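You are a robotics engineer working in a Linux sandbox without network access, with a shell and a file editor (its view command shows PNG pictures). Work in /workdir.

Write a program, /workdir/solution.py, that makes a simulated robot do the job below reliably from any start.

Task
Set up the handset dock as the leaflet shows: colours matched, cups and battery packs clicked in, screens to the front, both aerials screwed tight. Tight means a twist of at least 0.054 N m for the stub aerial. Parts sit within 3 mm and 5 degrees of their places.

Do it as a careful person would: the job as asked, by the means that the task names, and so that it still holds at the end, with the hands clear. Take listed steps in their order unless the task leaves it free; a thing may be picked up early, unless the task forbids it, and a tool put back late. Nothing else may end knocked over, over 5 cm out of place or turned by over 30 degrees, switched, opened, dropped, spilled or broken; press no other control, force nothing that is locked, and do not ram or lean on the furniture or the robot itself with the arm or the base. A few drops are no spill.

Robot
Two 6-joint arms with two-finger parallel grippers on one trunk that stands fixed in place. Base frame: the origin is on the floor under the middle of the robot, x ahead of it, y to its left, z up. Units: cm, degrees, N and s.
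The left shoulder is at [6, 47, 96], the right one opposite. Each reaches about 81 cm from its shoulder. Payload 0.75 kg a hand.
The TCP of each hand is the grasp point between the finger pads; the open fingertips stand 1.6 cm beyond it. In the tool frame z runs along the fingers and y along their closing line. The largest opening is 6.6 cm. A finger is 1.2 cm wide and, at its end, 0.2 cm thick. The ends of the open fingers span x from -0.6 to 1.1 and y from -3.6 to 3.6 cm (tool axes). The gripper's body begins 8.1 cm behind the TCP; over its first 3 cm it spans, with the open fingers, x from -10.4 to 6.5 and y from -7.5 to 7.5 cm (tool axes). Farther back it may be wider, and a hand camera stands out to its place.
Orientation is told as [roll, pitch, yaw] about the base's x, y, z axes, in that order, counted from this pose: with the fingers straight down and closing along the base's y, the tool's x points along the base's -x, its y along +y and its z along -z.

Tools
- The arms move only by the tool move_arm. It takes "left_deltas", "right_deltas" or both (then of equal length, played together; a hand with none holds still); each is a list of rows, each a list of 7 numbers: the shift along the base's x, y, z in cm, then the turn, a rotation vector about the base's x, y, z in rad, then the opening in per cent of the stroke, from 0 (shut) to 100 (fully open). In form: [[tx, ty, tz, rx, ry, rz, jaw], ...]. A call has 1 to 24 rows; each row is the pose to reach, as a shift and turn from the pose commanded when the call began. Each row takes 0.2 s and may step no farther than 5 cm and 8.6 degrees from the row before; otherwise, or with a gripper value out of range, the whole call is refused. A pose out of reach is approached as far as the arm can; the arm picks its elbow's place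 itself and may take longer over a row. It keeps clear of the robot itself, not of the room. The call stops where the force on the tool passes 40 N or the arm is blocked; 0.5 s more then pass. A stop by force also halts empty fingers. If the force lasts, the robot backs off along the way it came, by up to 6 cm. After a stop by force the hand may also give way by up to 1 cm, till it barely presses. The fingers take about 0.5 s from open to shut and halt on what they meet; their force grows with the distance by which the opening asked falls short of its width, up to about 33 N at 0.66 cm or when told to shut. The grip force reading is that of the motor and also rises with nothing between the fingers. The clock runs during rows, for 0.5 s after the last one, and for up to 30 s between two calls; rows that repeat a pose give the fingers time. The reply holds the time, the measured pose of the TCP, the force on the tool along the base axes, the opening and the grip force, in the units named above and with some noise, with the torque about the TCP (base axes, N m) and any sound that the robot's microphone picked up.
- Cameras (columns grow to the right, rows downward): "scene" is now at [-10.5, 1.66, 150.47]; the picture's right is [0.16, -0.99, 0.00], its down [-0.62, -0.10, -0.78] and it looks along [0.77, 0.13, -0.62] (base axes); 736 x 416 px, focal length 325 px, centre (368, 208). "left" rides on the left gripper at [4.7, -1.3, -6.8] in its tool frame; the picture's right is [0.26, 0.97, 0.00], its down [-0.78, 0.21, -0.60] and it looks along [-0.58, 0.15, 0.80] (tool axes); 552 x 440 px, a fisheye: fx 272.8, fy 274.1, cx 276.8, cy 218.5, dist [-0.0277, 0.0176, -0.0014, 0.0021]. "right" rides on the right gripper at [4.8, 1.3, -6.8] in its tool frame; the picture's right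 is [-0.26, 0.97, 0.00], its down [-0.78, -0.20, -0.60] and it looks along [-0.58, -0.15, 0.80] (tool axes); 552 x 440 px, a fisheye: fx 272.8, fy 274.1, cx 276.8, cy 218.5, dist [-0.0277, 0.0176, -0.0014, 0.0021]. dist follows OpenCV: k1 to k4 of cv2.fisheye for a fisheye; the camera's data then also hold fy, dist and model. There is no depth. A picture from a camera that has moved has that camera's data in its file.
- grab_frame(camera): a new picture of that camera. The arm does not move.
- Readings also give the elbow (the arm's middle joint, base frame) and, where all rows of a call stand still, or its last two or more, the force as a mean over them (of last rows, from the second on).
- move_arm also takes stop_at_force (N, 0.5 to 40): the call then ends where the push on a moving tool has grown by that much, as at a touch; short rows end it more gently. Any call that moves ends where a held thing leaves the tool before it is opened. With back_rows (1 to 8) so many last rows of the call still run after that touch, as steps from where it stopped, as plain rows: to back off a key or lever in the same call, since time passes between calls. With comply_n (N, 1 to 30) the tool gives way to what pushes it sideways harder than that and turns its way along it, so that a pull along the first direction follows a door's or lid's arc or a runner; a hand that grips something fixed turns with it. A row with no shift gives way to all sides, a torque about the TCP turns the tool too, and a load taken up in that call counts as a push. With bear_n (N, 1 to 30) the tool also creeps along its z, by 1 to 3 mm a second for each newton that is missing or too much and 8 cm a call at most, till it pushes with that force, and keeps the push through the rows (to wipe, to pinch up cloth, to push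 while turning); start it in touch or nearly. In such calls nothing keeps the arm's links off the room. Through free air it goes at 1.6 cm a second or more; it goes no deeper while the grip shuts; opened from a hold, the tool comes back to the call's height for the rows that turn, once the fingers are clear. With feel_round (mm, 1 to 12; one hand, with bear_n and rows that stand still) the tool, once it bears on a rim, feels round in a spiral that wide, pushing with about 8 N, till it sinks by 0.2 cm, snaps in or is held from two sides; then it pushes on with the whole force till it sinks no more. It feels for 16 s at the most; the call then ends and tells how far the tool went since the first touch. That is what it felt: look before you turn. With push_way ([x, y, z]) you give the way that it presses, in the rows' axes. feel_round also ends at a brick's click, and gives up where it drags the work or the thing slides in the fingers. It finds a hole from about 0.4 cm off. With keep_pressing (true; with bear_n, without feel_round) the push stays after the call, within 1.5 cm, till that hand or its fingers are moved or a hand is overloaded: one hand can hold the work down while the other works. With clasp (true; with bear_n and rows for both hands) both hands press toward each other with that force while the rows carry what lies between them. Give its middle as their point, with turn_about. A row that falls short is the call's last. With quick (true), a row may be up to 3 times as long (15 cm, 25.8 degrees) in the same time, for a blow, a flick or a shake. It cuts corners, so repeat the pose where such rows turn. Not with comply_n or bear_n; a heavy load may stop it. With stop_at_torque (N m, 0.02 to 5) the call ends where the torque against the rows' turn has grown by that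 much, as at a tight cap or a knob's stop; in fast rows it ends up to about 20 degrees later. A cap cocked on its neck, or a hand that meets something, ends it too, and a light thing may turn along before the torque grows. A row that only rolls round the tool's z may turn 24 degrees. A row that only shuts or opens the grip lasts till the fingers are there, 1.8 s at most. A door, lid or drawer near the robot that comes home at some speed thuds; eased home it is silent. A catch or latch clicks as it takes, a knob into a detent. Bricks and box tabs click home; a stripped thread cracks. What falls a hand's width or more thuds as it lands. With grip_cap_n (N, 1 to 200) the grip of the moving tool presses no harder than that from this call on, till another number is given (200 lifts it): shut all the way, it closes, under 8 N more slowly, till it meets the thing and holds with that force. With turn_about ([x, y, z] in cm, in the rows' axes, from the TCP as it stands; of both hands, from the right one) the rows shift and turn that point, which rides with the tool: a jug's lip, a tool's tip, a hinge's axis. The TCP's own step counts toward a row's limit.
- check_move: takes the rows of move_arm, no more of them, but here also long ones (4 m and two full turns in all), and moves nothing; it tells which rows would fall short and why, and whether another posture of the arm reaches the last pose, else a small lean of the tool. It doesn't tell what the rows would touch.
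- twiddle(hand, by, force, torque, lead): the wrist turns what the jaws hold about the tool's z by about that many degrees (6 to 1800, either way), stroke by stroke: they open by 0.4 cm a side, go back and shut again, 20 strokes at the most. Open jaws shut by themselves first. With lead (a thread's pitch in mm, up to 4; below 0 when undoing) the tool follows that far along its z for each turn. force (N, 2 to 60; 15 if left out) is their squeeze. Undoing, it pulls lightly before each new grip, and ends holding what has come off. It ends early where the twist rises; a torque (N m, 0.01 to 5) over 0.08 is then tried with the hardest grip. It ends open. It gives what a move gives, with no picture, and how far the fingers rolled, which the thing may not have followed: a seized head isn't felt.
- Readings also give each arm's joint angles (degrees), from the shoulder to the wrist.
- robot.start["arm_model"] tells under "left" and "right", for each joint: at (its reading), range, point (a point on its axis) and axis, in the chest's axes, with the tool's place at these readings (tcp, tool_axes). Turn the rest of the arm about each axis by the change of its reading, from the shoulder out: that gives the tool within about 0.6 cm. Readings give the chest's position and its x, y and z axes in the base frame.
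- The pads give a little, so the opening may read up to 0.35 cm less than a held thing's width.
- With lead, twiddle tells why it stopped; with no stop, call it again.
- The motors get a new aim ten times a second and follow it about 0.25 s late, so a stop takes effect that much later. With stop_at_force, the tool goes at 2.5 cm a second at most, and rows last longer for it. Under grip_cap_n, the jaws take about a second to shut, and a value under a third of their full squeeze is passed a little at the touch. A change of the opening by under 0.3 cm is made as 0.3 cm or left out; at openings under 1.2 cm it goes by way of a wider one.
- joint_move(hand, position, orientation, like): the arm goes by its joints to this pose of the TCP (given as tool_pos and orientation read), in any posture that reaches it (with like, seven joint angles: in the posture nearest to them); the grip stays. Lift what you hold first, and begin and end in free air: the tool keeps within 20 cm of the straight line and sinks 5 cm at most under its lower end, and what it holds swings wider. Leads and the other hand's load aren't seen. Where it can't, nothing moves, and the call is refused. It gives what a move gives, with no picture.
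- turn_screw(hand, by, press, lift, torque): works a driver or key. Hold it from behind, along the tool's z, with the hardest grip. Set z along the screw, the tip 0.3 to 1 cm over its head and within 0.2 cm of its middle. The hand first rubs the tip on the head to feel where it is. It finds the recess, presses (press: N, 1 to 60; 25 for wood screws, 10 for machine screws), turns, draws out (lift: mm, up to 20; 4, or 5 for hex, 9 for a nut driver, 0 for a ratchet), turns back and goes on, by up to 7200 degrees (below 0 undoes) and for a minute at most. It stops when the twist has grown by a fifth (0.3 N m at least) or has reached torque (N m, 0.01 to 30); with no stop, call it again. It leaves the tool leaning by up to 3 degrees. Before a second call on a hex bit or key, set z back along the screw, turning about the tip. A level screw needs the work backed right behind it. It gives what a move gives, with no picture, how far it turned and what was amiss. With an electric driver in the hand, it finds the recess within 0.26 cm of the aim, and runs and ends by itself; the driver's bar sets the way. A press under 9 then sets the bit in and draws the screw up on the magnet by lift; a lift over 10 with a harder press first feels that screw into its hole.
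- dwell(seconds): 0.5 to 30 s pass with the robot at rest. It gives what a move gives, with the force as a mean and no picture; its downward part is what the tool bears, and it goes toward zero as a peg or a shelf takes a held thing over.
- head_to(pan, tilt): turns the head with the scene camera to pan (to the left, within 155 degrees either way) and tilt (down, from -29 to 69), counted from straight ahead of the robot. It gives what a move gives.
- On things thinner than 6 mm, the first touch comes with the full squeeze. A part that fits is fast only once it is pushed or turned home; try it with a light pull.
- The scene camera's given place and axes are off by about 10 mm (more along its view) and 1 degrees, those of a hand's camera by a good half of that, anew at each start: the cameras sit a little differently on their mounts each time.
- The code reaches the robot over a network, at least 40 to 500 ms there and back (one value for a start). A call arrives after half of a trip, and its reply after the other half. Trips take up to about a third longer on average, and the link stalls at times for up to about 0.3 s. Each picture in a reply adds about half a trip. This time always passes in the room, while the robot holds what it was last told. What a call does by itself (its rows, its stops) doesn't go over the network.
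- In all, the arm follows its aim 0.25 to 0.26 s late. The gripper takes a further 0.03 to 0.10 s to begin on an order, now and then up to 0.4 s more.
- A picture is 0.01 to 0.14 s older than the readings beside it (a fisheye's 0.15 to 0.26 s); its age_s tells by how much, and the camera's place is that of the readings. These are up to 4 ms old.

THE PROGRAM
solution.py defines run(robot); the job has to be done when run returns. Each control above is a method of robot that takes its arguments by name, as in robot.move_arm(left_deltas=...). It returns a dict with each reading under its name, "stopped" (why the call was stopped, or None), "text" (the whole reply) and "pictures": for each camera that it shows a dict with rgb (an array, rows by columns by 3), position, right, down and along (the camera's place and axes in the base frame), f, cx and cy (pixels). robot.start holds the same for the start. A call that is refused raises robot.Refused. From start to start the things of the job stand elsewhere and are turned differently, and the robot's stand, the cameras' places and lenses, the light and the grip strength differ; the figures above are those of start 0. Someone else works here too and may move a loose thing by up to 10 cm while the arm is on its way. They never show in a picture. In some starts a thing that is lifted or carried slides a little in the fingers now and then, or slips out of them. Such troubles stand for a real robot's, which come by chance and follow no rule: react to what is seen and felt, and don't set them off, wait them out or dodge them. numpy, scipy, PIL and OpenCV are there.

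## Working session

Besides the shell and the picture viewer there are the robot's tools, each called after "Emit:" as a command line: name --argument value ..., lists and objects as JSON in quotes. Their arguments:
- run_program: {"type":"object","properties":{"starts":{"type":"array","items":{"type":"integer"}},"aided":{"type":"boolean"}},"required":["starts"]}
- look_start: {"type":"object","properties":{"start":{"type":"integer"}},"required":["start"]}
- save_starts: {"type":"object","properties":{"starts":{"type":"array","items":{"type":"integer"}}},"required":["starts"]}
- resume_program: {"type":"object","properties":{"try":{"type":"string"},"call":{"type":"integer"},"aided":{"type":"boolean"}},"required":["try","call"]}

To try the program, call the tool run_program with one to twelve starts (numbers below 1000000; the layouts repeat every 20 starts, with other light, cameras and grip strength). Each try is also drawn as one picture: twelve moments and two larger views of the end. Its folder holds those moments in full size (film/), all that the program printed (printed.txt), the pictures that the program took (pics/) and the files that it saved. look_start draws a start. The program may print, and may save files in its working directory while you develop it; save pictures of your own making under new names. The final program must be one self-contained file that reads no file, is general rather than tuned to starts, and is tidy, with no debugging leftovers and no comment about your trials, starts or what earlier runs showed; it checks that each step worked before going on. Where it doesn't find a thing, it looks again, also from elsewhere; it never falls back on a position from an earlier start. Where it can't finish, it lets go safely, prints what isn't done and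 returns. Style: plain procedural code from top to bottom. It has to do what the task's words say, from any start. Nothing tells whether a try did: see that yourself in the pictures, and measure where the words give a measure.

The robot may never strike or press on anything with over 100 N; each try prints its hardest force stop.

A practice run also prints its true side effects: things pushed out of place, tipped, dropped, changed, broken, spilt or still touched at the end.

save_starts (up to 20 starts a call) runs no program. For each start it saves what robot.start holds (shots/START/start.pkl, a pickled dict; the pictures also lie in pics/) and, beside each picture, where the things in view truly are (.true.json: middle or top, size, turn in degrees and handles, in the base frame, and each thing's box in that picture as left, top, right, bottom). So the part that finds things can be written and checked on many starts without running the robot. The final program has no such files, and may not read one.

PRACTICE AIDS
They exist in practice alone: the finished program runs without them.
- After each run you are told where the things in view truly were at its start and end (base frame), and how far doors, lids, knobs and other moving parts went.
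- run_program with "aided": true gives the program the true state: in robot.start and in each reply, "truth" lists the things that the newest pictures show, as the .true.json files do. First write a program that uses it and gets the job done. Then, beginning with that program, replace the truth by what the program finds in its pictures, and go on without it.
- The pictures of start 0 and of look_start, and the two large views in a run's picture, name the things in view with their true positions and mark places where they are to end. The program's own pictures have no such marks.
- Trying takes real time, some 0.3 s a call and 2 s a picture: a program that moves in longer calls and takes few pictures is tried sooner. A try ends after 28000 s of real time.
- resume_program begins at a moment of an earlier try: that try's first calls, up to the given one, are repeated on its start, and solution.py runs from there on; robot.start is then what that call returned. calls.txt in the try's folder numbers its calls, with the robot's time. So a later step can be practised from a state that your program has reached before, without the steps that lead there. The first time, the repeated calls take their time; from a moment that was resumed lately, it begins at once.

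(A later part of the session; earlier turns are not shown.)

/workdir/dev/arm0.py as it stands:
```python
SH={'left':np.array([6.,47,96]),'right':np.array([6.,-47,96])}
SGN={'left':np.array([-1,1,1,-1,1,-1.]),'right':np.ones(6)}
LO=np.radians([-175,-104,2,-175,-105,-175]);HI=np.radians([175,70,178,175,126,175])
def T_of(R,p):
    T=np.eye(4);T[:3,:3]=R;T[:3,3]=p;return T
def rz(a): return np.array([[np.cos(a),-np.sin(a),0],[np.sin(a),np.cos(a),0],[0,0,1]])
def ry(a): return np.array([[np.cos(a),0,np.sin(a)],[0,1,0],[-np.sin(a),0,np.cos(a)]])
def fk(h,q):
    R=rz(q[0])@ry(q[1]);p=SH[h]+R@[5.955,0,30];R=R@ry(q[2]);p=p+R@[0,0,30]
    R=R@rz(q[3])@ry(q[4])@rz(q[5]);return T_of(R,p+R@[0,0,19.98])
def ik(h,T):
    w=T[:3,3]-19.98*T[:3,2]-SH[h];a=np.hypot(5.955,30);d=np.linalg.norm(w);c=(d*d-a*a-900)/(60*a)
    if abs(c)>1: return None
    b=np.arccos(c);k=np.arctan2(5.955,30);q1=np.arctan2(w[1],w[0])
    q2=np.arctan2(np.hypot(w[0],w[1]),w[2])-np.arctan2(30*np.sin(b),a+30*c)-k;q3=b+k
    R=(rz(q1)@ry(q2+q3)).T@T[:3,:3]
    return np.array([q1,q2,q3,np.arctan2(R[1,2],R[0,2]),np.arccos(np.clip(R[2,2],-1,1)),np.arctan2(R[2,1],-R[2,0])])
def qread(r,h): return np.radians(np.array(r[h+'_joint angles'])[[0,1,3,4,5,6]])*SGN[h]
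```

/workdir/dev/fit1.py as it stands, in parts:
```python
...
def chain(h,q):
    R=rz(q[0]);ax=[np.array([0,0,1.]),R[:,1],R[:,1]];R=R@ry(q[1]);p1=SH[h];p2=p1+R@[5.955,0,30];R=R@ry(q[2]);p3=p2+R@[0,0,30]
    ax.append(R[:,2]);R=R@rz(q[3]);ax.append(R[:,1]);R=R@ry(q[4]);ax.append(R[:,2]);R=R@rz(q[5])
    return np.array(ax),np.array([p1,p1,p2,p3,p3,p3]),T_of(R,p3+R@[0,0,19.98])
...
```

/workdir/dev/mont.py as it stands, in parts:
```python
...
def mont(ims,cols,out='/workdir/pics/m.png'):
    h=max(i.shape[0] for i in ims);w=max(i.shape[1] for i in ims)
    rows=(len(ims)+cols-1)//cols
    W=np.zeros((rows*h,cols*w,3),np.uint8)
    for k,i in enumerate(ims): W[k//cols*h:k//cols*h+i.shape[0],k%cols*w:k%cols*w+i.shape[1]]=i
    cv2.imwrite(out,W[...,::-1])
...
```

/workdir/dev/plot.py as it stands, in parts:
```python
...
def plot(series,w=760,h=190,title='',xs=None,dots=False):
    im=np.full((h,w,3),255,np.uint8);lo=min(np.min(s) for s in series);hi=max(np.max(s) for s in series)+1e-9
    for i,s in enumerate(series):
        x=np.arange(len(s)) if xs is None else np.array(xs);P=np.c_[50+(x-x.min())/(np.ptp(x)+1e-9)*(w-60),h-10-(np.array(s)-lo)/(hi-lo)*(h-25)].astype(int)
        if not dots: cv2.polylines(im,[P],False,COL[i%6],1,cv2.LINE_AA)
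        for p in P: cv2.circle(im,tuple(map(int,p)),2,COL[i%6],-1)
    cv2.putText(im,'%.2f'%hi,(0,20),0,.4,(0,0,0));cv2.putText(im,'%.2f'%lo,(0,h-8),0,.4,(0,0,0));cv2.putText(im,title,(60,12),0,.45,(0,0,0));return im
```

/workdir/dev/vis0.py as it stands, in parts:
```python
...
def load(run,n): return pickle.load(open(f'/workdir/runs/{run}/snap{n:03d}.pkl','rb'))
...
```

View /workdir/pics/m.png

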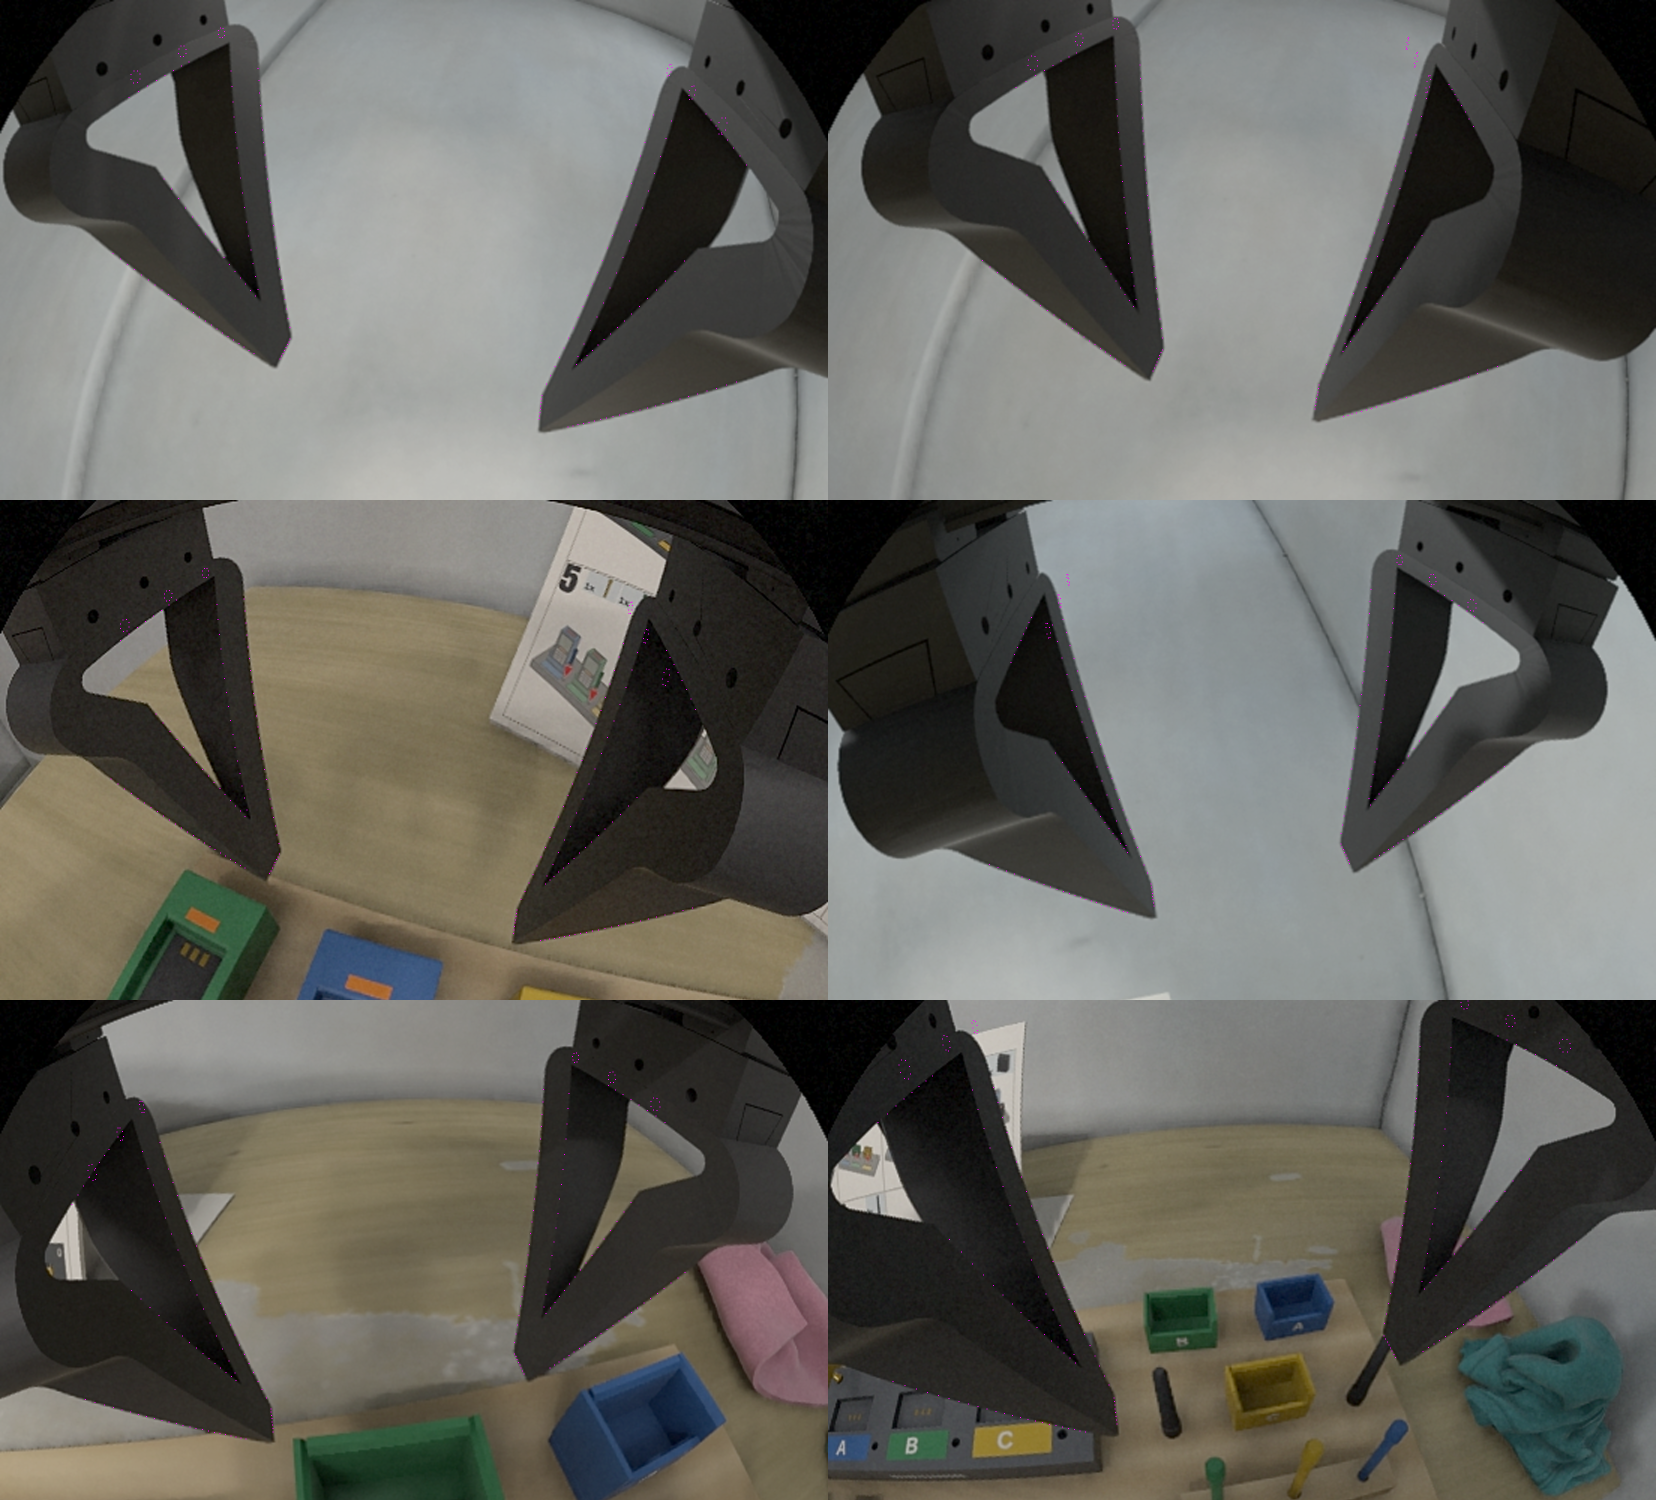

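```bash
cd /workdir && python3 /tmp/f3.py 1 | grep xc; cat > dev/lib1.py <<'E'
import numpy as np, pickle, cv2, time
from scipy.spatial.transform import Rotation as Rot
np.set_printoptions(suppress=True,linewidth=200,precision=2)
R0=np.diag([-1.,1,-1])
def ori(rpy): return Rot.from_euler('xyz',rpy,degrees=True).as_matrix()@R0
def rpy_of(R): return Rot.from_matrix(R@R0).as_euler('xyz',degrees=True)
def inv(T): return T_of(T[:3,:3].T,-T[:3,:3].T@T[:3,3])
def expT(x): return T_of(Rot.from_rotvec(x[3:6]).as_matrix(),x[:3])
def logT(T): return np.r_[T[:3,3],Rot.from_matrix(T[:3,:3]).as_rotvec()]
def P(p,rpy=(0,0,0)): return T_of(ori(rpy),p)
def up(T,d): return T_of(T[:3,:3],T[:3,3]+d)
CAL={'left':np.array([0.8128, 0.3509, 0.0184, -0.006, 0.0, 0.0002, 0.0115, 0.0031, -0.0058, -0.0435, 0.0473, 0.0986]),'right':np.array([-0.3751, 0.3876, -0.0042, -0.0055, 0.0026, 0.0003, 0.0153, 0.0014, -0.0097, -0.0632, 0.0004, 0.0168])}
class G: pass
g=G()
def init(robot):
    g.robot=robot;g.last=robot.start;g.jaw={h:(100 if robot.start[h+'_finger_force']<3 else 0) for h in SH};g.n=0;g.log=[];g.cmd={h:readT(h) for h in SH}
def readT(h): return T_of(ori(g.last[h+'_orientation']),g.last[h+'_tool_pos'])
def Bs(h): return T_of(np.eye(3),SH[h])@expT(CAL[h][:6])@T_of(np.eye(3),-SH[h])
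def now(h): return Bs(h)@fk(h,ik(h,readT(h))+CAL[h][6:])
def qof(h,T): return ik(h,inv(Bs(h))@T)-CAL[h][6:]
STD=('tool_pos','orientation','contact_force','mean force','moment','finger_gap','finger_force','joint angles','elbow','joints allow')
def tell(h,r,tag):
    if h+'_tool_pos' in r: g.last=r
    T=now(h);g.log.append(dict(h=h,tag=tag,cmd=g.cmd[h],now=T,r={k:v for k,v in r.items() if k not in('pictures',)}))
    odd=[l for l in r['text'].split('\n') if not any(s in l for s in STD) and not l.startswith(('t:','chest','head pan','truth'))]
    line=f"{tag} t{r['t']} {T[:3,3]} {rpy_of(T[:3,:3]).round(1)} F{r.get(h+'_mean force',r[h+'_contact_force'])} M{r[h+'_moment']} gap {r[h+'_finger_gap']} {r[h+'_finger_force']} {odd if odd else ''}"
    open('log.txt','a').write(line+'\n')
    return r
def say(*a): open('log.txt','a').write(' '.join(map(str,a))+'\n')
def play(h,Ts,tag='',jaw=None,**kw):
    if jaw is not None: g.jaw[h]=jaw
    for i in range(0,len(Ts),24):
        T0=g.cmd[h];rows=[[*map(float,T[:3,3]-T0[:3,3]),*map(float,Rot.from_matrix(T[:3,:3]@T0[:3,:3].T).as_rotvec()),g.jaw[h]] for T in Ts[i:i+24]]
        r=g.robot.move_arm(**{h+'_deltas':rows},**kw);g.cmd[h]=Ts[i:i+24][-1];g.last=r
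        if r['stopped'] or 'bear_n' in kw or 'comply_n' in kw: g.cmd[h]=readT(h);break
    return tell(h,r,tag)
def jpath(h,q,step=3):
    T0=g.cmd[h];q0=ik(h,T0)
    for n in range(1,200):
        Ts=[T0]+[fk(h,q0+(q-q0)*k/n) for k in range(1,n+1)]
        if all(np.linalg.norm(a[:3,3]-b[:3,3])<step and Rot.from_matrix(a[:3,:3]@b[:3,:3].T).magnitude()<.13 for a,b in zip(Ts,Ts[1:])):break
    return Ts[1:]
def jgo(h,T,tag='jgo',**kw):
    Ts=jpath(h,qof(h,T));return play(h,Ts+Ts[-1:],tag,**kw)
def line(h,T,tag='line',step=1.5,hold=1,**kw):
    A=now(h);off=ik(h,g.cmd[h])-ik(h,readT(h));d=T[:3,3]-A[:3,3];w=Rot.from_matrix(T[:3,:3]@A[:3,:3].T).as_rotvec()
    n=int(max(np.linalg.norm(d)/step,np.linalg.norm(w)/.1))+1
    Ts=[fk(h,qof(h,T_of(Rot.from_rotvec(w*k/n).as_matrix()@A[:3,:3],A[:3,3]+d*k/n))+off) for k in range(1,n+1)]
    return play(h,Ts+Ts[-1:]*hold,tag,**kw)
def servo(h,T,tol=.08,n=8):
    for i in range(n):
        e=qof(h,T)-ik(h,readT(h))
        if np.linalg.norm(now(h)[:3,3]-T[:3,3])<tol and np.abs(e).max()<.015: break
        play(h,[fk(h,ik(h,g.cmd[h])+e*.9)],'  servo')
def still(h,n=3,tag='still',**kw): return play(h,[g.cmd[h]]*n,tag,**kw)
def snap(cam,tag=''):
    r=g.robot.grab_frame(camera=cam);pic=r['pictures'][cam]
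    rec=dict(cam=cam,tag=tag,pic=pic,truth=r.get('truth'),read={k:v for k,v in g.last.items() if k not in('pictures','truth','text')})
    pickle.dump(rec,open(f'snap{g.n:03d}.pkl','wb'));say('snap',g.n,cam,tag);g.n+=1
    return rec
def truth(cam,name,near=None,tag=''):
    L=[t for t in snap(cam,tag)['truth'] if t['name']==name]
    if near is not None: L.sort(key=lambda t:np.linalg.norm(np.array(t['centre'])-near))
    say('   TRUTH',{k:v for k,v in L[0].items() if k not in('box','size')} if L else None);return L[0] if L else None
E
cat > dev/mk.sh <<'E'
cat /workdir/dev/arm0.py | (echo "import numpy as np"; cat) | cat - /workdir/dev/lib1.py /workdir/dev/$1.py > /workdir/solution.py
E
python3 -c "
import json
for c in ('scene','left','right'):
  for t in json.load(open(f'shots/10/pics/000_{c}.true.json'))['things']: print(c,t['name'],t['centre'],t['yaw'])" | head -30
```

```text
0.7588030912646367 0.3242277611611768 {'xc': 0.215, 'w0': 0.428, 'w1': 2.683, 'zt': 1.678, 'a': 0.04, 'b': 0.094, 't0': 0.62, 'w2': 1.565, 't2': 1.759, 'za': -0.165, 'wi': 1.808, 'wj': 0.853, 'zi': -5.581, 'yh': 0.1, 'zh': -5.95, 'hs': 1.0, 'xh': 0.25}
scene blue handset [49.0, 36.5, 76.9] -88.0
scene blue stylus [36.2, -29.9, 81.0] -90.0
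scene green handset [49.0, 45.0, 76.9] -92.0
scene green stylus [36.2, -18.9, 81.0] -90.0
scene yellow handset [49.0, 28.0, 76.9] -89.0
scene yellow stylus [36.2, -24.4, 81.0] -90.0
scene blue cup [53.0, -29.0, 77.7] -86.0
scene battery pack [34.5, 31.0, 76.5] -93.0
scene green cup [53.0, -18.5, 77.7] -93.0
scene battery pack [34.5, 23.0, 76.5] -88.0
scene yellow cup [44.5, -24.5, 77.7] -88.0
scene battery pack [34.5, 15.0, 76.5] -86.0
scene stub aerial [43.5, -16.5, 80.2] -90.0
scene stub aerial [43.5, -32.5, 80.2] -90.0
scene charging dock [46.5, 6.0, 77.6] -90.0
scene dock board [43.0, 6.0, 76.4] -90.0
left blue handset [49.0, 36.5, 76.9] -88.0
left blue stylus [36.2, -29.9, 81.0] -90.0
left green handset [49.0, 45.0, 76.9] -92.0
left green stylus [36.2, -18.9, 81.0] -90.0
left yellow handset [49.0, 28.0, 76.9] -89.0
left yellow stylus [36.2, -24.4, 81.0] -90.0
left blue cup [53.0, -29.0, 77.7] -86.0
left battery pack [34.5, 31.0, 76.5] -93.0
left green cup [53.0, -18.5, 77.7] -93.0
left battery pack [34.5, 23.0, 76.5] -88.0
left yellow cup [44.5, -24.5, 77.7] -88.0
left battery pack [34.5, 15.0, 76.5] -86.0
left stub aerial [43.5, -16.5, 80.2] -90.0
left stub aerial [43.5, -32.5, 80.2] -90.0
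```

```bash
cd /workdir && cat > dev/x1.py <<'E'
def grab(h,T,jaw0=90,lift=6,**kw):
    g.jaw[h]=jaw0;jgo(h,up(T,[0,0,lift]));servo(h,up(T,[0,0,lift]),.2,3);line(h,up(T,[0,0,.6]));servo(h,T);still(h,4,'shut',jaw=0,**kw);G=now(h);return G
def run(robot):
    init(robot);h='left'
    jgo('right',P([32,-38,104]));jgo(h,P([32,30,100]))
    # pack 1: gentle lay in, then press
    for k,(py,yaw,hy,hyaw) in enumerate(((31,-3,36.5,2),(23,2,28,1),(15,4,45,-2))):
        G=grab(h,P([34.5,py,78.35],[0,0,yaw]),80);line(h,up(G,[0,0,6]));t=truth(h,'battery pack',now(h)[:3,3])
        rel=inv(now(h))@T_of(rz(np.radians(t['yaw']+90)),t['centre']);say('rel',logT(rel))
        bay=T_of(rz(np.radians(hyaw)),[49.7,hy+.7*np.radians(hyaw),78.2+.9]);T=bay@inv(T_of(R0,rel[:3,3]))
        jgo(h,up(T,[0,0,3]));servo(h,up(T,[0,0,3]),.2,2);line(h,up(T,[0,0,1]));servo(h,up(T,[0,0,.5]+np.array([[0,0,0],[.2,.2,0],[0,0,0]][k])));truth(h,'battery pack',now(h)[:3,3])
        if k==1:
            still(h,3,'feel',bear_n=15,feel_round=4);truth(h,'battery pack',now(h)[:3,3]);still(h,3,'after')
            still(h,6,'bear25',bear_n=25);truth(h,'battery pack',now(h)[:3,3])
        else:
            for n in ((2,4,7,10,14,18,25) if k==0 else (2,)):
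                still(h,6,f'bear{n}',bear_n=n);truth(h,'battery pack',now(h)[:3,3])
        still(h,3,'open',jaw=80);line(h,up(now(h),[0,0,7]));truth(h,'battery pack',bay[:3,3])
    G=grab(h,P([47,45.1,78.2],[0,0,-2]),100);line(h,up(G,[0,0,14]));truth(h,'battery pack',now(h)[:3,3])
    for a in (30,60,80,90):
        jgo(h,P([48,45,96],[0,-a,0]));truth(h,'battery pack',now(h)[:3,3])
    h='right'
    G=grab(h,P([44.5,-24.5,79.8],[0,0,92-180]),85);line(h,up(G,[0,0,12]));t=truth(h,'yellow cup')
    rel=inv(now(h))@T_of(rz(np.radians(t['yaw']+90)),t['centre']);say('rel',logT(rel))
    T=T_of(np.eye(3),[46.5,-3,75.6+2.92+2.1])@inv(T_of(ori([0,0,-90]).T,rel[:3,3]))
    jgo(h,up(T,[0,0,10]));line(h,up(T,[0,0,1]));servo(h,up(T,[0,0,.5]));truth(h,'yellow cup')
    for n in (2,5):
        still(h,6,f'bear{n}',bear_n=n);truth(h,'yellow cup')
    still(h,3,'feel',bear_n=20,feel_round=4);truth(h,'yellow cup')
    still(h,3,'open',jaw=80);line(h,up(now(h),[0,0,7]));truth(h,'yellow cup')
    pickle.dump(g.log,open('log.pkl','wb'))
E
sh dev/mk.sh x1
```

```text
(no output)
```

Emit:
run_program --starts '[10]' --aided true

```text
start 10: the program crashed; ended at 167 s after 143 calls; force stops 1, the hardest at 40 N; side effects: dock unit green is still touched; dock cup yellow is still touched; picture: runs/008_start10/film.png
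truly, at the start (base frame, cm): blue handset middle [49.0, 36.5, 76.9], turned -88.0 degrees; blue stylus middle [36.2, -29.9, 81.0], turned -90.0 degrees; green handset middle [49.0, 45.0, 76.9], turned -92.0 degrees; green stylus middle [36.2, -18.9, 81.0], turned -90.0 degrees; yellow handset middle [49.0, 28.0, 76.9], turned -89.0 degrees; yellow stylus middle [36.2, -24.4, 81.0], turned -90.0 degrees; blue cup middle [53.0, -29.0, 77.7], turned -86.0 degrees; battery pack middle [34.5, 31.0, 76.5], turned -93.0 degrees; green cup middle [53.0, -18.5, 77.7], turned -93.0 degrees; battery pack middle [34.5, 23.0, 76.5], turned -88.0 degrees; yellow cup middle [44.5, -24.5, 77.7], turned -88.0 degrees; battery pack middle [34.5, 15.0, 76.5], turned -86.0 degrees; stub aerial middle [43.5, -16.5, 80.2], turned -90.0 degrees; stub aerial middle [43.5, -32.5, 80.2], turned -90.0 degrees; charging dock middle [46.5, 6.0, 77.6], turned -90.0 degrees; dock board middle [43.0, 6.0, 76.4], turned -90.0 degrees
truly, at the end (base frame, cm): blue handset middle [49.0, 36.5, 76.9], turned -88.0 degrees; blue stylus middle [36.3, -29.8, 81.0], turned -91.0 degrees; green handset middle [50.3, 45.3, 96.9], turned -87.0 degrees; green stylus middle [36.3, -18.8, 81.0], turned -91.0 degrees; yellow handset middle [50.1, 28.0, 76.9], turned -89.0 degrees; yellow stylus middle [36.3, -24.3, 81.0], turned -91.0 degrees; blue cup middle [53.0, -29.0, 77.7], turned -86.0 degrees; battery pack middle [50.5, 36.2, 79.1], turned -88.0 degrees; green cup middle [53.0, -18.5, 77.7], turned -93.0 degrees; battery pack middle [50.9, 28.0, 78.7], turned -88.0 degrees; yellow cup middle [44.5, -24.4, 89.1], turned -88.0 degrees; battery pack middle [48.6, 45.1, 98.1], turned -79.0 degrees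; stub aerial middle [43.5, -16.5, 80.2], turned -90.0 degrees; stub aerial middle [43.5, -32.5, 80.2], turned -90.0 degrees; right drawer of the table middle [44.8, -24.0, 65.5], slid to 0.0 (shut 0.0, open 31.0); left drawer of the table middle [44.8, 36.0, 65.5], slid to 0.0 (shut 0.0, open 31.0)
truly, parts that move: left drawer of the table slides from 0 (shut) to 310 (open) mm: 0 at the start, 0 to 0 on the way, 0 at the end; right drawer of the table slides from 0 (shut) to 310 (open) mm: 0 at the start, 0 to 0 on the way, 0 at the end
Traceback (most recent call last):
  File "solution.py", line 109, in run
    jgo(h,up(T,[0,0,10]));line(h,up(T,[0,0,1]));servo(h,up(T,[0,0,.5]));truth(h,'yellow cup')
    ~~~^^^^^^^^^^^^^^^^^^
  File "solution.py", line 63, in jgo
    Ts=jpath(h,qof(h,T));return play(h,Ts+Ts[-1:],tag,**kw)
               ~~~^^^^^
  File "solution.py", line 39, in qof
    def qof(h,T): return ik(h,inv(Bs(h))@T)-CAL[h][6:]
                         ~~~~~~~~~~~~~~~~~~^~~~~~~~~~~
TypeError: unsupported operand type(s) for -: 'NoneType' and 'float'
```

```bash
cd /workdir && grep -v '^snap' runs/008_start10/log.txt | sed -e "s/'name': //; s/'foot_top_z'/ft/" | awk '/servo/{s=$0;n++;next}{if(n){print n"x" s;n=0};print}' | cut -c1-420
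```

```text
jgo t2.8 [ 31.9 -37.9 104.3] [ 0.8  0.3 -0.2] F[5.3, 2.3, 1.5] M[-0.07, 0.14, -0.02] gap 6.59 0.1 
jgo t4.8 [ 31.99  29.82 100.24] [-0.5  0.3 -0.1] F[5.0, -5.5, 2.3] M[0.01, 0.1, 0.11] gap 6.59 0.0 
jgo t6.8 [34.55 31.12 85.28] [-0.7 -0.6 -3.1] F[1.6, -2.2, 3.0] M[0.03, 0.1, 0.15] gap 5.29 0.0 
1x  servo t7.6 [34.49 31.15 84.3 ] [-0.4 -0.  -3. ] F[1.2, 0.5, 1.6] M[-0.05, 0.01, -0.03] gap 5.29 0.1 
line t9.2 [34.4  30.99 78.92] [ 0.  0. -3.] F[1.9, -0.2, 2.3] M[0.03, 0.08, -0.03] gap 5.29 0.1 
1x  servo t10.0 [34.43 30.99 78.36] [ 0.1  0.  -3. ] F[1.4, -0.3, 2.0] M[0.04, 0.09, -0.04] gap 5.29 0.1 
shut t11.7 [34.44 30.98 78.35] [-0.2  0.1 -3. ] F[1.95, -0.35, 5.92] M[0.19, -0.14, 0.04] gap 4.08 32.8 
line t13.5 [33.91 31.26 83.46] [ 1.   1.5 -3.2] F[-0.9, 1.2, -6.3] M[-0.08, -0.07, -0.05] gap 4.08 32.9 
   TRUTH {'battery pack', 'centre': [33.9, 31.3, 81.6], 'yaw': -93.0, 'tilt': 2, ft: [80.6, 82.6]}
rel [-0.03  0.01  1.86  0.    3.12  0.03]
jgo t15.7 [48.92 36.66 83.85] [-0.3  0.3  1.9] F[-8.6, 2.1, 0.1] M[0.02, -0.08, 0.04] gap 4.08 32.3 
1x  servo t16.5 [49.5  36.49 84.  ] [-0.4  0.2  1.8] F[-9.2, 2.2, -0.1] M[-0.08, -0.09, 0.07] gap 4.08 33.1 
line t17.8 [50.04 36.56 82.16] [-0.  -0.5  2.3] F[-1.0, 0.2, 1.8] M[0.04, 0.07, -0.02] gap 4.08 32.8 
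8x  servo t24.4 [49.51 36.5  81.26] [0.1 0.3 2. ] F[3.0, 0.8, -2.2] M[0.0, 0.07, -0.04] gap 4.08 32.9 
   TRUTH {'battery pack', 'centre': [49.6, 36.5, 79.4], 'yaw': -88.0, 'tilt': 0, ft: [78.5, 80.3]}
bear2 t26.4 [49.9  36.35 81.26] [-0.3 -0.8  1.9] F[2.05, -0.7, -1.47] M[0.06, 0.09, -0.07] gap 4.08 32.7 
   TRUTH {'battery pack', 'centre': [50.0, 36.4, 79.4], 'yaw': -88.0, 'tilt': 1, ft: [78.5, 80.4]}
bear4 t28.4 [50.16 36.3  80.9 ] [-0.4 -1.4  1.9] F[-0.71, 0.35, 4.68] M[-0.05, 0.28, 0.02] gap 4.08 33.0 
   TRUTH {'battery pack', 'centre': [50.2, 36.3, 79.1], 'yaw': -88.0, 'tilt': 1, ft: [78.2, 80.0]}
bear7 t30.3 [50.18 36.29 80.9 ] [-0.4 -1.5  1.9] F[-2.55, 1.11, 8.99] M[-0.01, 0.23, 0.01] gap 4.08 32.6 
   TRUTH {'battery pack', 'centre': [50.3, 36.3, 79.1], 'yaw': -88.0, 'tilt': 1, ft: [78.2, 80.0]}
bear10 t32.3 [50.2  36.29 80.89] [-0.5 -1.5  1.9] F[-3.54, 1.15, 11.65] M[0.02, 0.31, -0.01] gap 4.08 33.0 
   TRUTH {'battery pack', 'centre': [50.3, 36.3, 79.1], 'yaw': -88.0, 'tilt': 1, ft: [78.2, 80.0]}
bear14 t34.3 [50.27 36.29 80.89] [-0.5 -1.6  1.9] F[-5.4, 1.47, 15.03] M[0.1, 0.45, -0.06] gap 4.08 32.8 
   TRUTH {'battery pack', 'centre': [50.3, 36.3, 79.1], 'yaw': -88.0, 'tilt': 1, ft: [78.2, 80.0]}
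bear18 t36.3 [50.32 36.29 80.86] [-0.4 -1.8  2. ] F[-7.52, 2.24, 18.91] M[0.05, 0.44, 0.07] gap 4.08 32.8 
   TRUTH {'battery pack', 'centre': [50.4, 36.3, 79.1], 'yaw': -88.0, 'tilt': 0, ft: [78.2, 80.0]}
bear25 t38.3 [50.43 36.25 80.8 ] [-0.6 -2.2  2. ] F[-11.38, 3.12, 23.91] M[0.14, 0.55, 0.02] gap 4.08 33.0 
   TRUTH {'battery pack', 'centre': [50.5, 36.2, 79.1], 'yaw': -88.0, 'tilt': 0, ft: [78.2, 80.0]}
open t39.9 [50.39 36.27 79.87] [-0.4 -1.7  1.9] F[-7.54, 1.8, 17.44] M[0.41, 0.31, 0.08] gap 5.29 0.0 
line t41.7 [49.51 36.47 84.61] [0.2 0.7 1.9] F[-2.0, 0.9, -5.3] M[0.03, -0.12, 0.02] gap 5.29 0.2 
   TRUTH {'battery pack', 'centre': [50.5, 36.2, 79.1], 'yaw': -88.0, 'tilt': 0, ft: [78.2, 80.0]}
jgo t44.4 [34.51 23.32 81.98] [1.3 1.5 1.8] F[6.9, -4.8, -3.6] M[0.06, 0.05, -0.1] gap 5.29 0.1 
3x  servo t46.8 [34.26 23.01 84.35] [0.  0.  1.8] F[2.1, -1.9, -3.2] M[-0.04, -0.05, 0.11] gap 5.29 0.1 
line t48.5 [35.1  22.57 79.62] [-0.5 -0.9  1.8] F[1.0, -1.3, 2.0] M[0.05, 0.07, 0.01] gap 5.29 0.1 
8x  servo t55.0 [34.54 22.97 78.31] [-0.1 -0.1  2.2] F[-2.9, 0.8, -0.3] M[0.05, 0.07, 0.13] gap 5.29 0.0 
shut t56.6 [34.55 22.92 78.36] [-0.2 -0.   1.6] F[-3.45, 3.33, 0.3] M[-0.08, -0.06, -0.01] gap 4.08 32.8 
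line t58.4 [34.2  23.32 83.65] [0.4 0.4 1.4] F[-1.1, -0.1, -5.1] M[-0.05, -0.05, 0.01] gap 4.08 33.1 
   TRUTH {'battery pack', 'centre': [34.2, 23.3, 81.8], 'yaw': -89.0, 'tilt': 1, ft: [80.9, 82.8]}
rel [-0.01 -0.03  1.85 -0.01  3.14  0.01]
jgo t60.7 [49.33 28.39 81.89] [0.7 1.6 1.2] F[-8.7, 4.3, 0.5] M[-0.02, -0.08, 0.1] gap 4.08 32.4 
2x  servo t62.4 [49.61 27.97 83.76] [0.2 0.1 0.7] F[2.6, -1.1, -4.2] M[0.06, 0.02, -0.06] gap 4.08 32.8 
line t63.6 [50.28 27.56 83.6 ] [-1.1 -1.9  1. ] F[1.6, -0.6, 2.6] M[0.09, 0.09, -0.01] gap 4.08 33.0 
8x  servo t70.5 [49.91 28.45 81.25] [0.2 0.2 1.2] F[0.0, -0.2, -4.7] M[0.05, 0.0, -0.12] gap 4.08 33.2 
   TRUTH {'battery pack', 'centre': [49.9, 28.5, 79.4], 'yaw': -89.0, 'tilt': 1, ft: [78.5, 80.4]}
feel t88.9 [50.77 28.04 80.23] [-0.2 -2.3  2.3] F[-1.01, -0.44, 9.14] M[-0.03, 0.03, -0.07] gap 4.1 33.5 ['the left tool went since the first touch: [0.26, -0.12, -0.66]']
   TRUTH {'battery pack', 'centre': [50.8, 28.1, 78.7], 'yaw': -88.0, 'tilt': 8, ft: [77.3, 80.0]}
after t90.3 [50.76 28.04 80.23] [-0.2 -2.3  2.3] F[10.11, -1.47, 8.06] M[0.1, 0.17, -0.06] gap 4.08 32.9 
bear25 t92.2 [50.87 28.   80.15] [-0.3 -2.8  2.3] F[-0.96, 2.77, 21.56] M[0.3, 0.58, 0.0] gap 4.08 32.8 
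   TRUTH {'battery pack', 'centre': [50.9, 28.0, 78.7], 'yaw': -88.0, 'tilt': 8, ft: [77.3, 80.0]}
open t93.2 [50.84 27.81 79.93] [-0.4 -2.8  2.1] F[-4.42, 3.44, 26.09] M[0.09, 0.11, -0.04] gap 5.29 0.0 ['stops so far: 1, the hardest at 40 N', 'stopped in row 1 (left hand): the force on the tool passed its limit at 40 N (the readings are from after the stop); the commanded pose is now the measured one']
line t95.0 [50.47 27.92 85.7 ] [ 0.2 -1.3  2.2] F[-1.5, -0.3, -4.2] M[-0.05, -0.1, -0.01] gap 5.29 0.1 ['stops so far: 1, the hardest at 40 N']
   TRUTH {'battery pack', 'centre': [50.9, 28.0, 78.7], 'yaw': -88.0, 'tilt': 8, ft: [77.3, 80.0]}
jgo t97.6 [35.06 15.23 84.12] [ 0.9 -0.3  4. ] F[6.5, -7.1, -2.6] M[0.1, 0.08, -0.09] gap 5.29 0.1 ['stops so far: 1, the hardest at 40 N']
2x  servo t99.2 [34.41 15.09 84.33] [-0.1  0.2  4.5] F[5.0, -5.6, -2.7] M[0.06, 0.03, 0.05] gap 5.29 0.1 ['stops so far: 1, the hardest at 40 N']
line t100.8 [34.59 14.66 79.88] [-1.1 -0.9  3.9] F[0.3, -1.7, 2.8] M[0.05, 0.04, 0.12] gap 5.29 0.1 ['stops so far: 1, the hardest at 40 N']
6x  servo t105.8 [34.47 14.97 78.32] [0.  0.  4.1] F[-4.1, 5.2, 1.9] M[-0.05, -0.03, -0.11] gap 5.29 0.1 ['stops so far: 1, the hardest at 40 N']
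shut t107.4 [34.59 14.96 78.34] [ 0.1 -0.2  4.5] F[-4.12, 4.57, 2.82] M[-0.12, 0.24, -0.02] gap 4.08 32.9 ['stops so far: 1, the hardest at 40 N']
line t109.2 [34.46 15.13 83.39] [1.2 0.6 4.5] F[-0.7, 0.9, -5.3] M[-0.05, -0.09, 0.06] gap 4.08 33.1 ['stops so far: 1, the hardest at 40 N']
   TRUTH {'battery pack', 'centre': [34.4, 15.1, 81.5], 'yaw': -86.0, 'tilt': 1, ft: [80.5, 82.5]}
rel [ 0.04 -0.06  1.89 -0.01  3.13  0.03]
jgo t112.6 [49.41 44.84 84.07] [-0.5  0.6 -1.4] F[-4.7, 0.7, -2.3] M[0.02, -0.09, 0.09] gap 4.08 32.7 ['stops so far: 1, the hardest at 40 N']
2x  servo t114.2 [49.76 44.99 84.11] [-0.2 -0.1 -2.3] F[-8.1, -0.6, 0.1] M[-0.06, 0.06, 0.1] gap 4.08 32.8 ['stops so far: 1, the hardest at 40 N']
line t115.4 [50.31 45.03 82.31] [-0.  -1.1 -2.3] F[2.4, -0.8, 2.1] M[-0.02, 0.11, 0.04] gap 4.08 33.1 ['stops so far: 1, the hardest at 40 N']
8x  servo t121.9 [49.71 45.07 81.39] [ 0.   0.1 -2. ] F[2.6, 0.8, -0.5] M[-0.01, 0.0, -0.06] gap 4.08 32.8 ['stops so far: 1, the hardest at 40 N']
   TRUTH {'battery pack', 'centre': [49.7, 45.1, 79.6], 'yaw': -92.0, 'tilt': 0, ft: [78.6, 80.5]}
bear2 t123.9 [49.89 45.03 81.11] [ 0.1 -0.3 -2. ] F[0.77, 0.52, 1.32] M[-0.02, 0.12, -0.09] gap 4.08 33.6 ['stops so far: 1, the hardest at 40 N']
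   TRUTH {'battery pack', 'centre': [49.9, 45.1, 79.3], 'yaw': -92.0, 'tilt': 0, ft: [78.3, 80.2]}
open t125.3 [49.95 45.02 81.1 ] [ 0.1 -0.5 -1.9] F[1.25, 0.62, 2.11] M[-0.03, 0.08, -0.06] gap 5.29 0.0 ['stops so far: 1, the hardest at 40 N']
line t127.1 [49.24 45.02 86.66] [ 0.1  1.3 -1.9] F[-1.5, 0.4, -5.0] M[0.05, -0.06, 0.05] gap 5.29 0.0 ['stops so far: 1, the hardest at 40 N']
   TRUTH {'battery pack', 'centre': [49.8, 45.0, 78.7], 'yaw': -92.0, 'tilt': 13, ft: [77.3, 80.0]}
jgo t128.5 [46.67 45.11 83.45] [ 0.1  0.7 -1.9] F[8.2, -1.0, -2.4] M[0.03, 0.05, 0.05] gap 6.59 0.0 ['stops so far: 1, the hardest at 40 N']
2x  servo t130.1 [46.81 45.08 84.2 ] [-0.1  0.3 -2. ] F[-0.1, 0.3, -3.7] M[0.05, 0.07, 0.04] gap 6.59 0.1 ['stops so far: 1, the hardest at 40 N']
line t131.7 [48.02 45.07 79.88] [-0.1 -1.9 -2.1] F[1.6, -0.6, 1.9] M[-0.02, 0.09, 0.04] gap 6.59 0.0 ['stops so far: 1, the hardest at 40 N']
4x  servo t135.0 [47.03 45.11 78.25] [ 0.   0.2 -1.9] F[-7.5, 0.0, 2.6] M[0.04, 0.0, -0.05] gap 6.59 0.0 ['stops so far: 1, the hardest at 40 N']
shut t136.6 [47.08 45.05 78.24] [ 0.1  0.1 -1.8] F[-5.1, 0.86, 3.75] M[0.13, 0.31, 0.01] gap 5.13 33.1 ['stops so far: 1, the hardest at 40 N']
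line t139.4 [47.25 45.01 90.96] [ 0.3  1.5 -2.1] F[-1.6, 0.9, -7.0] M[0.0, -0.07, -0.03] gap 5.13 32.5 ['stops so far: 1, the hardest at 40 N']
   TRUTH {'battery pack', 'centre': [50.0, 44.9, 91.3], 'yaw': -93.0, 'tilt': 14, ft: [89.8, 92.7]}
jgo t141.2 [47.91 44.99 95.  ] [  0.2 -28.5   0.1] F[7.7, -0.4, -1.9] M[0.06, 0.17, 0.02] gap 5.13 33.1 ['stops so far: 1, the hardest at 40 N']
   TRUTH {'battery pack', 'centre': [50.1, 45.0, 96.7], 'yaw': -84.0, 'tilt': 31, ft: [93.9, 99.4]}
jgo t144.4 [48.43 45.14 95.24] [  0.7 -58.9  -0.5] F[7.4, -1.6, -4.5] M[0.07, -0.07, -0.01] gap 5.13 33.3 ['stops so far: 1, the hardest at 40 N']
   TRUTH {'battery pack', 'centre': [49.2, 44.9, 97.9], 'yaw': -83.0, 'tilt': 60, ft: [94.4, 101.4]}
jgo t145.8 [48.63 45.58 95.6 ] [  5.9 -73.1  -3.4] F[2.5, 0.5, 2.1] M[0.05, 0.22, 0.01] gap 5.13 32.5 ['left hand out of reach, approached as far as the arm can: row 3 (row 3: joint 6 at its end (1 is at the shoulder); short by 0.7 cm and 7.0 degrees)', 'stops so far: 1, the hardest at 40 N']
   TRUTH {'battery pack', 'centre': [48.7, 45.3, 98.4], 'yaw': -80.0, 'tilt': 74, ft: [94.8, 102.0]}
jgo t148.5 [48.47 45.29 95.3 ] [ -0.1 -72.2   3.2] F[2.2, -1.0, -1.7] M[0.06, 0.22, -0.01] gap 5.13 32.8 ['left hand out of reach, approached as far as the arm can: row 1 (row 1: joint 6 at its end (1 is at the shoulder); short by 0.1 cm and 7.0 degrees)', 'stops so far: 1, the hardest at 40 N']
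   TRUTH {'battery pack', 'centre': [48.6, 45.1, 98.1], 'yaw': -79.0, 'tilt': 73, ft: [94.6, 101.6]}
jgo t152.0 [ 44.15 -24.79  85.86] [ -0.1  -1.4 -88. ] F[-7.3, -3.7, 1.0] M[-0.04, 0.03, 0.1] gap 5.59 0.1 ['stops so far: 1, the hardest at 40 N']
3x  servo t154.6 [ 44.59 -24.46  85.8 ] [  0.2   0.2 -88. ] F[-3.9, -2.2, 0.9] M[0.02, 0.11, -0.07] gap 5.59 0.1 ['stops so far: 1, the hardest at 40 N']
line t156.2 [ 44.9  -24.39  80.84] [  0.5   0.2 -87.9] F[-1.0, 0.2, 1.4] M[-0.01, 0.11, 0.01] gap 5.59 0.0 ['stops so far: 1, the hardest at 40 N']
8x  servo t162.7 [ 44.6  -24.54  79.63] [  0.3  -0.1 -87.9] F[5.5, 1.2, -1.4] M[0.0, 0.11, 0.05] gap 5.59 0.1 ['stops so far: 1, the hardest at 40 N']
shut t164.3 [ 44.49 -24.61  79.61] [  0.1  -0.3 -88.1] F[0.81, -0.45, -0.38] M[0.1, 0.0, 0.08] gap 3.67 33.0 ['stops so far: 1, the hardest at 40 N']
line t167.0 [ 44.46 -24.45  90.96] [ -0.7  -0.5 -87.9] F[0.1, -1.4, -3.7] M[0.01, -0.1, -0.07] gap 3.67 33.0 ['stops so far: 1, the hardest at 40 N']
   TRUTH {'yellow cup', 'centre': [44.5, -24.4, 89.1], 'yaw': -88.0, 'tilt': 1, ft: [86.9, 91.2]}
rel [ 0.07  0.07  1.86  2.22  2.22 -0.02]
```

```bash
cd /workdir && cat > /tmp/s.py <<'E'
import sys;sys.path.insert(0,'/workdir/dev')
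from fit1 import *; from plot import plot; from mont import mont
L=pickle.load(open('runs/007_start10/log.pkl','rb'));h='left'
def ori(rpy): return Rot.from_euler('xyz',rpy,degrees=True).as_matrix()@np.diag([-1.,1,-1])
ims=[]
i0=[i for i,e in enumerate(L) if e['tag']=='go']+[len(L)]
for j in (0,1,2,4):
  for a,b in zip(i0,i0[1:]):
    l=L[a:b];q0=l[0]['q']
    C=np.degrees([e['q']-q0 for e in l]);Q=np.degrees([qread(e['r'],h)-q0 for e in l])
    tq=[]
    for e in l:
        ax,pt,T=chain(h,qread(e['r'],h));F=np.array(e['r'][h+'_contact_force']);M=np.array(e['r'][h+'_moment'])
        tq.append([-(ax[k]@(M+np.cross(T[:3,3]-pt[k],F)/100)) for k in range(6)])
    tq=np.array(tq)
    ims.append(plot([C[:,j],Q[:,j],tq[:,j]*[.5,.5,.5,1,3,1][j]],w=900,h=300,title=f'J{j+1} cmd red, read blue, torque green'))
mont(ims,2)
E
python3 /tmp/s.py
```

```text
(no output)
```

View /workdir/pics/m.png

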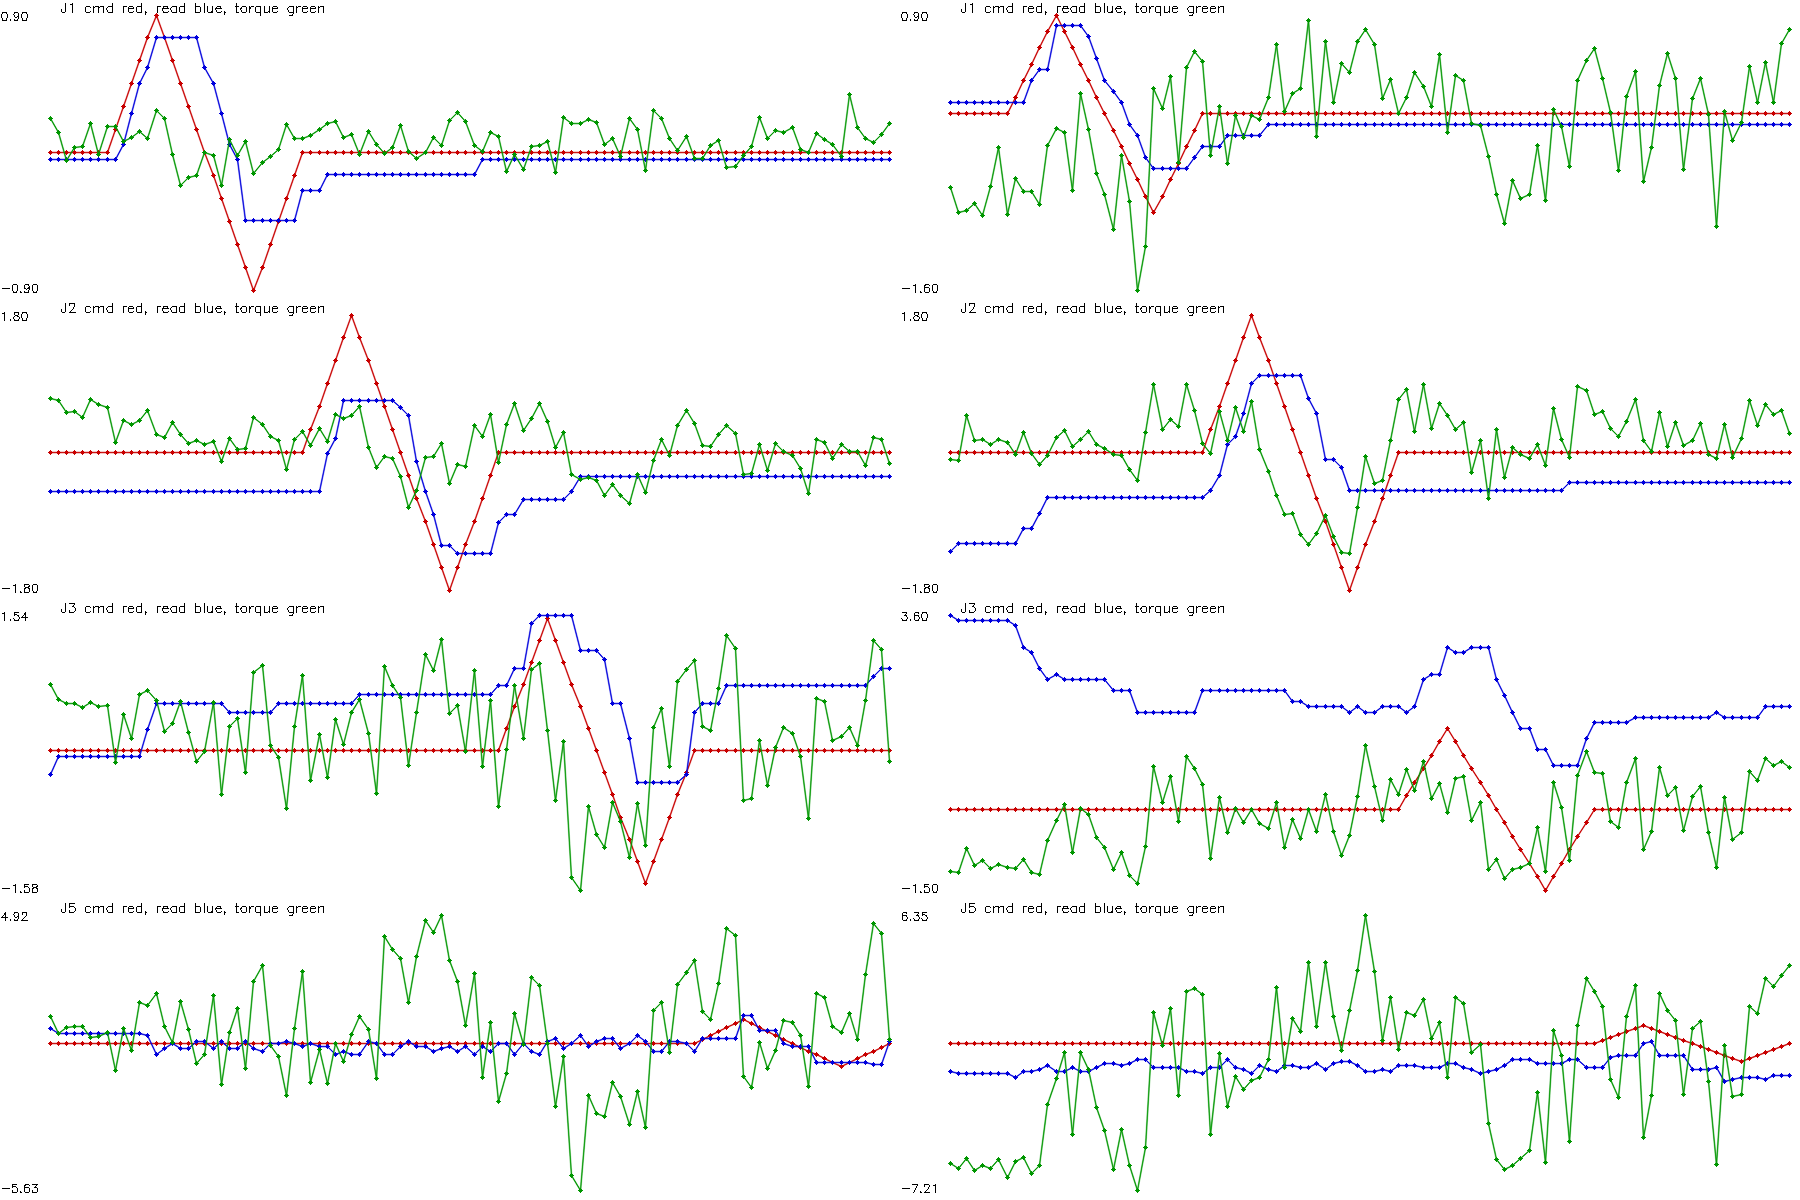

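```bash
cd /workdir && cat > dev/x2.py <<'E'
def run(robot):
    init(robot);h='left'
    jgo('right',P([32,-38,104]));jgo(h,P([48,30,88]));T=g.cmd[h]
    for k in range(4): still(h,4,'still')
    for d,n,hold in ((.001,1,3),(.01,1,3),(.03,1,3),(.1,1,3),(.1,1,0),(.1,10,3),(.3,1,3),(.3,10,3),(1,1,3),(1,10,3)):
        for k in range(12):
            A=g.cmd[h];s=(1,-1)[k%2];Ts=[up(A,[0,s*d*(i+1)/n,0]) for i in range(n)];play(h,Ts+Ts[-1:]*hold,f'{d},{n},{hold}')
    for A in (.3,.6,1.):
      for k in range(12):
        q=ik(h,T);b=np.radians([.4,1.2,.8,.3,.4,.4])*A*1.5
        Ts=[fk(h,q+np.radians([1,2,2,2,2,2])*np.random.choice([-1,1],6)*.6)]*2
        Ts+=[fk(h,q+b*(-1)**i*(1-i/8)) for i in range(9)];play(h,Ts+Ts[-1:]*2,f'dither{A}')
    pickle.dump(g.log,open('log.pkl','wb'))
E
sh dev/mk.sh x2; cat > /tmp/s.py <<'E'
import sys;sys.path.insert(0,'/workdir/dev')
from fit1 import *; from plot import plot; from mont import mont
np.set_printoptions(suppress=True,linewidth=200,precision=2)
L=pickle.load(open(f'runs/{sys.argv[1]}/log.pkl','rb'));h='left'
import itertools
for tag,l in itertools.groupby(L[2:],key=lambda e:e['tag']):
    l=list(l);F=np.array([e['r'].get(h+'_mean force',e['r'][h+'_contact_force']) for e in l]);Pp=np.array([e['r'][h+'_tool_pos'] for e in l]);Q=np.degrees([qread(e['r'],h) for e in l])
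    s=lambda A:np.sqrt((A[0::2].var(0,ddof=1)+A[1::2].var(0,ddof=1))/2)
    print(tag,'F sd',s(F),'P sd',s(Pp),'swing',(Pp[0::2].mean(0)-Pp[1::2].mean(0)),'Q sd',s(Q),'mean',Pp.mean(0))
E
```

```text
(no output)
```

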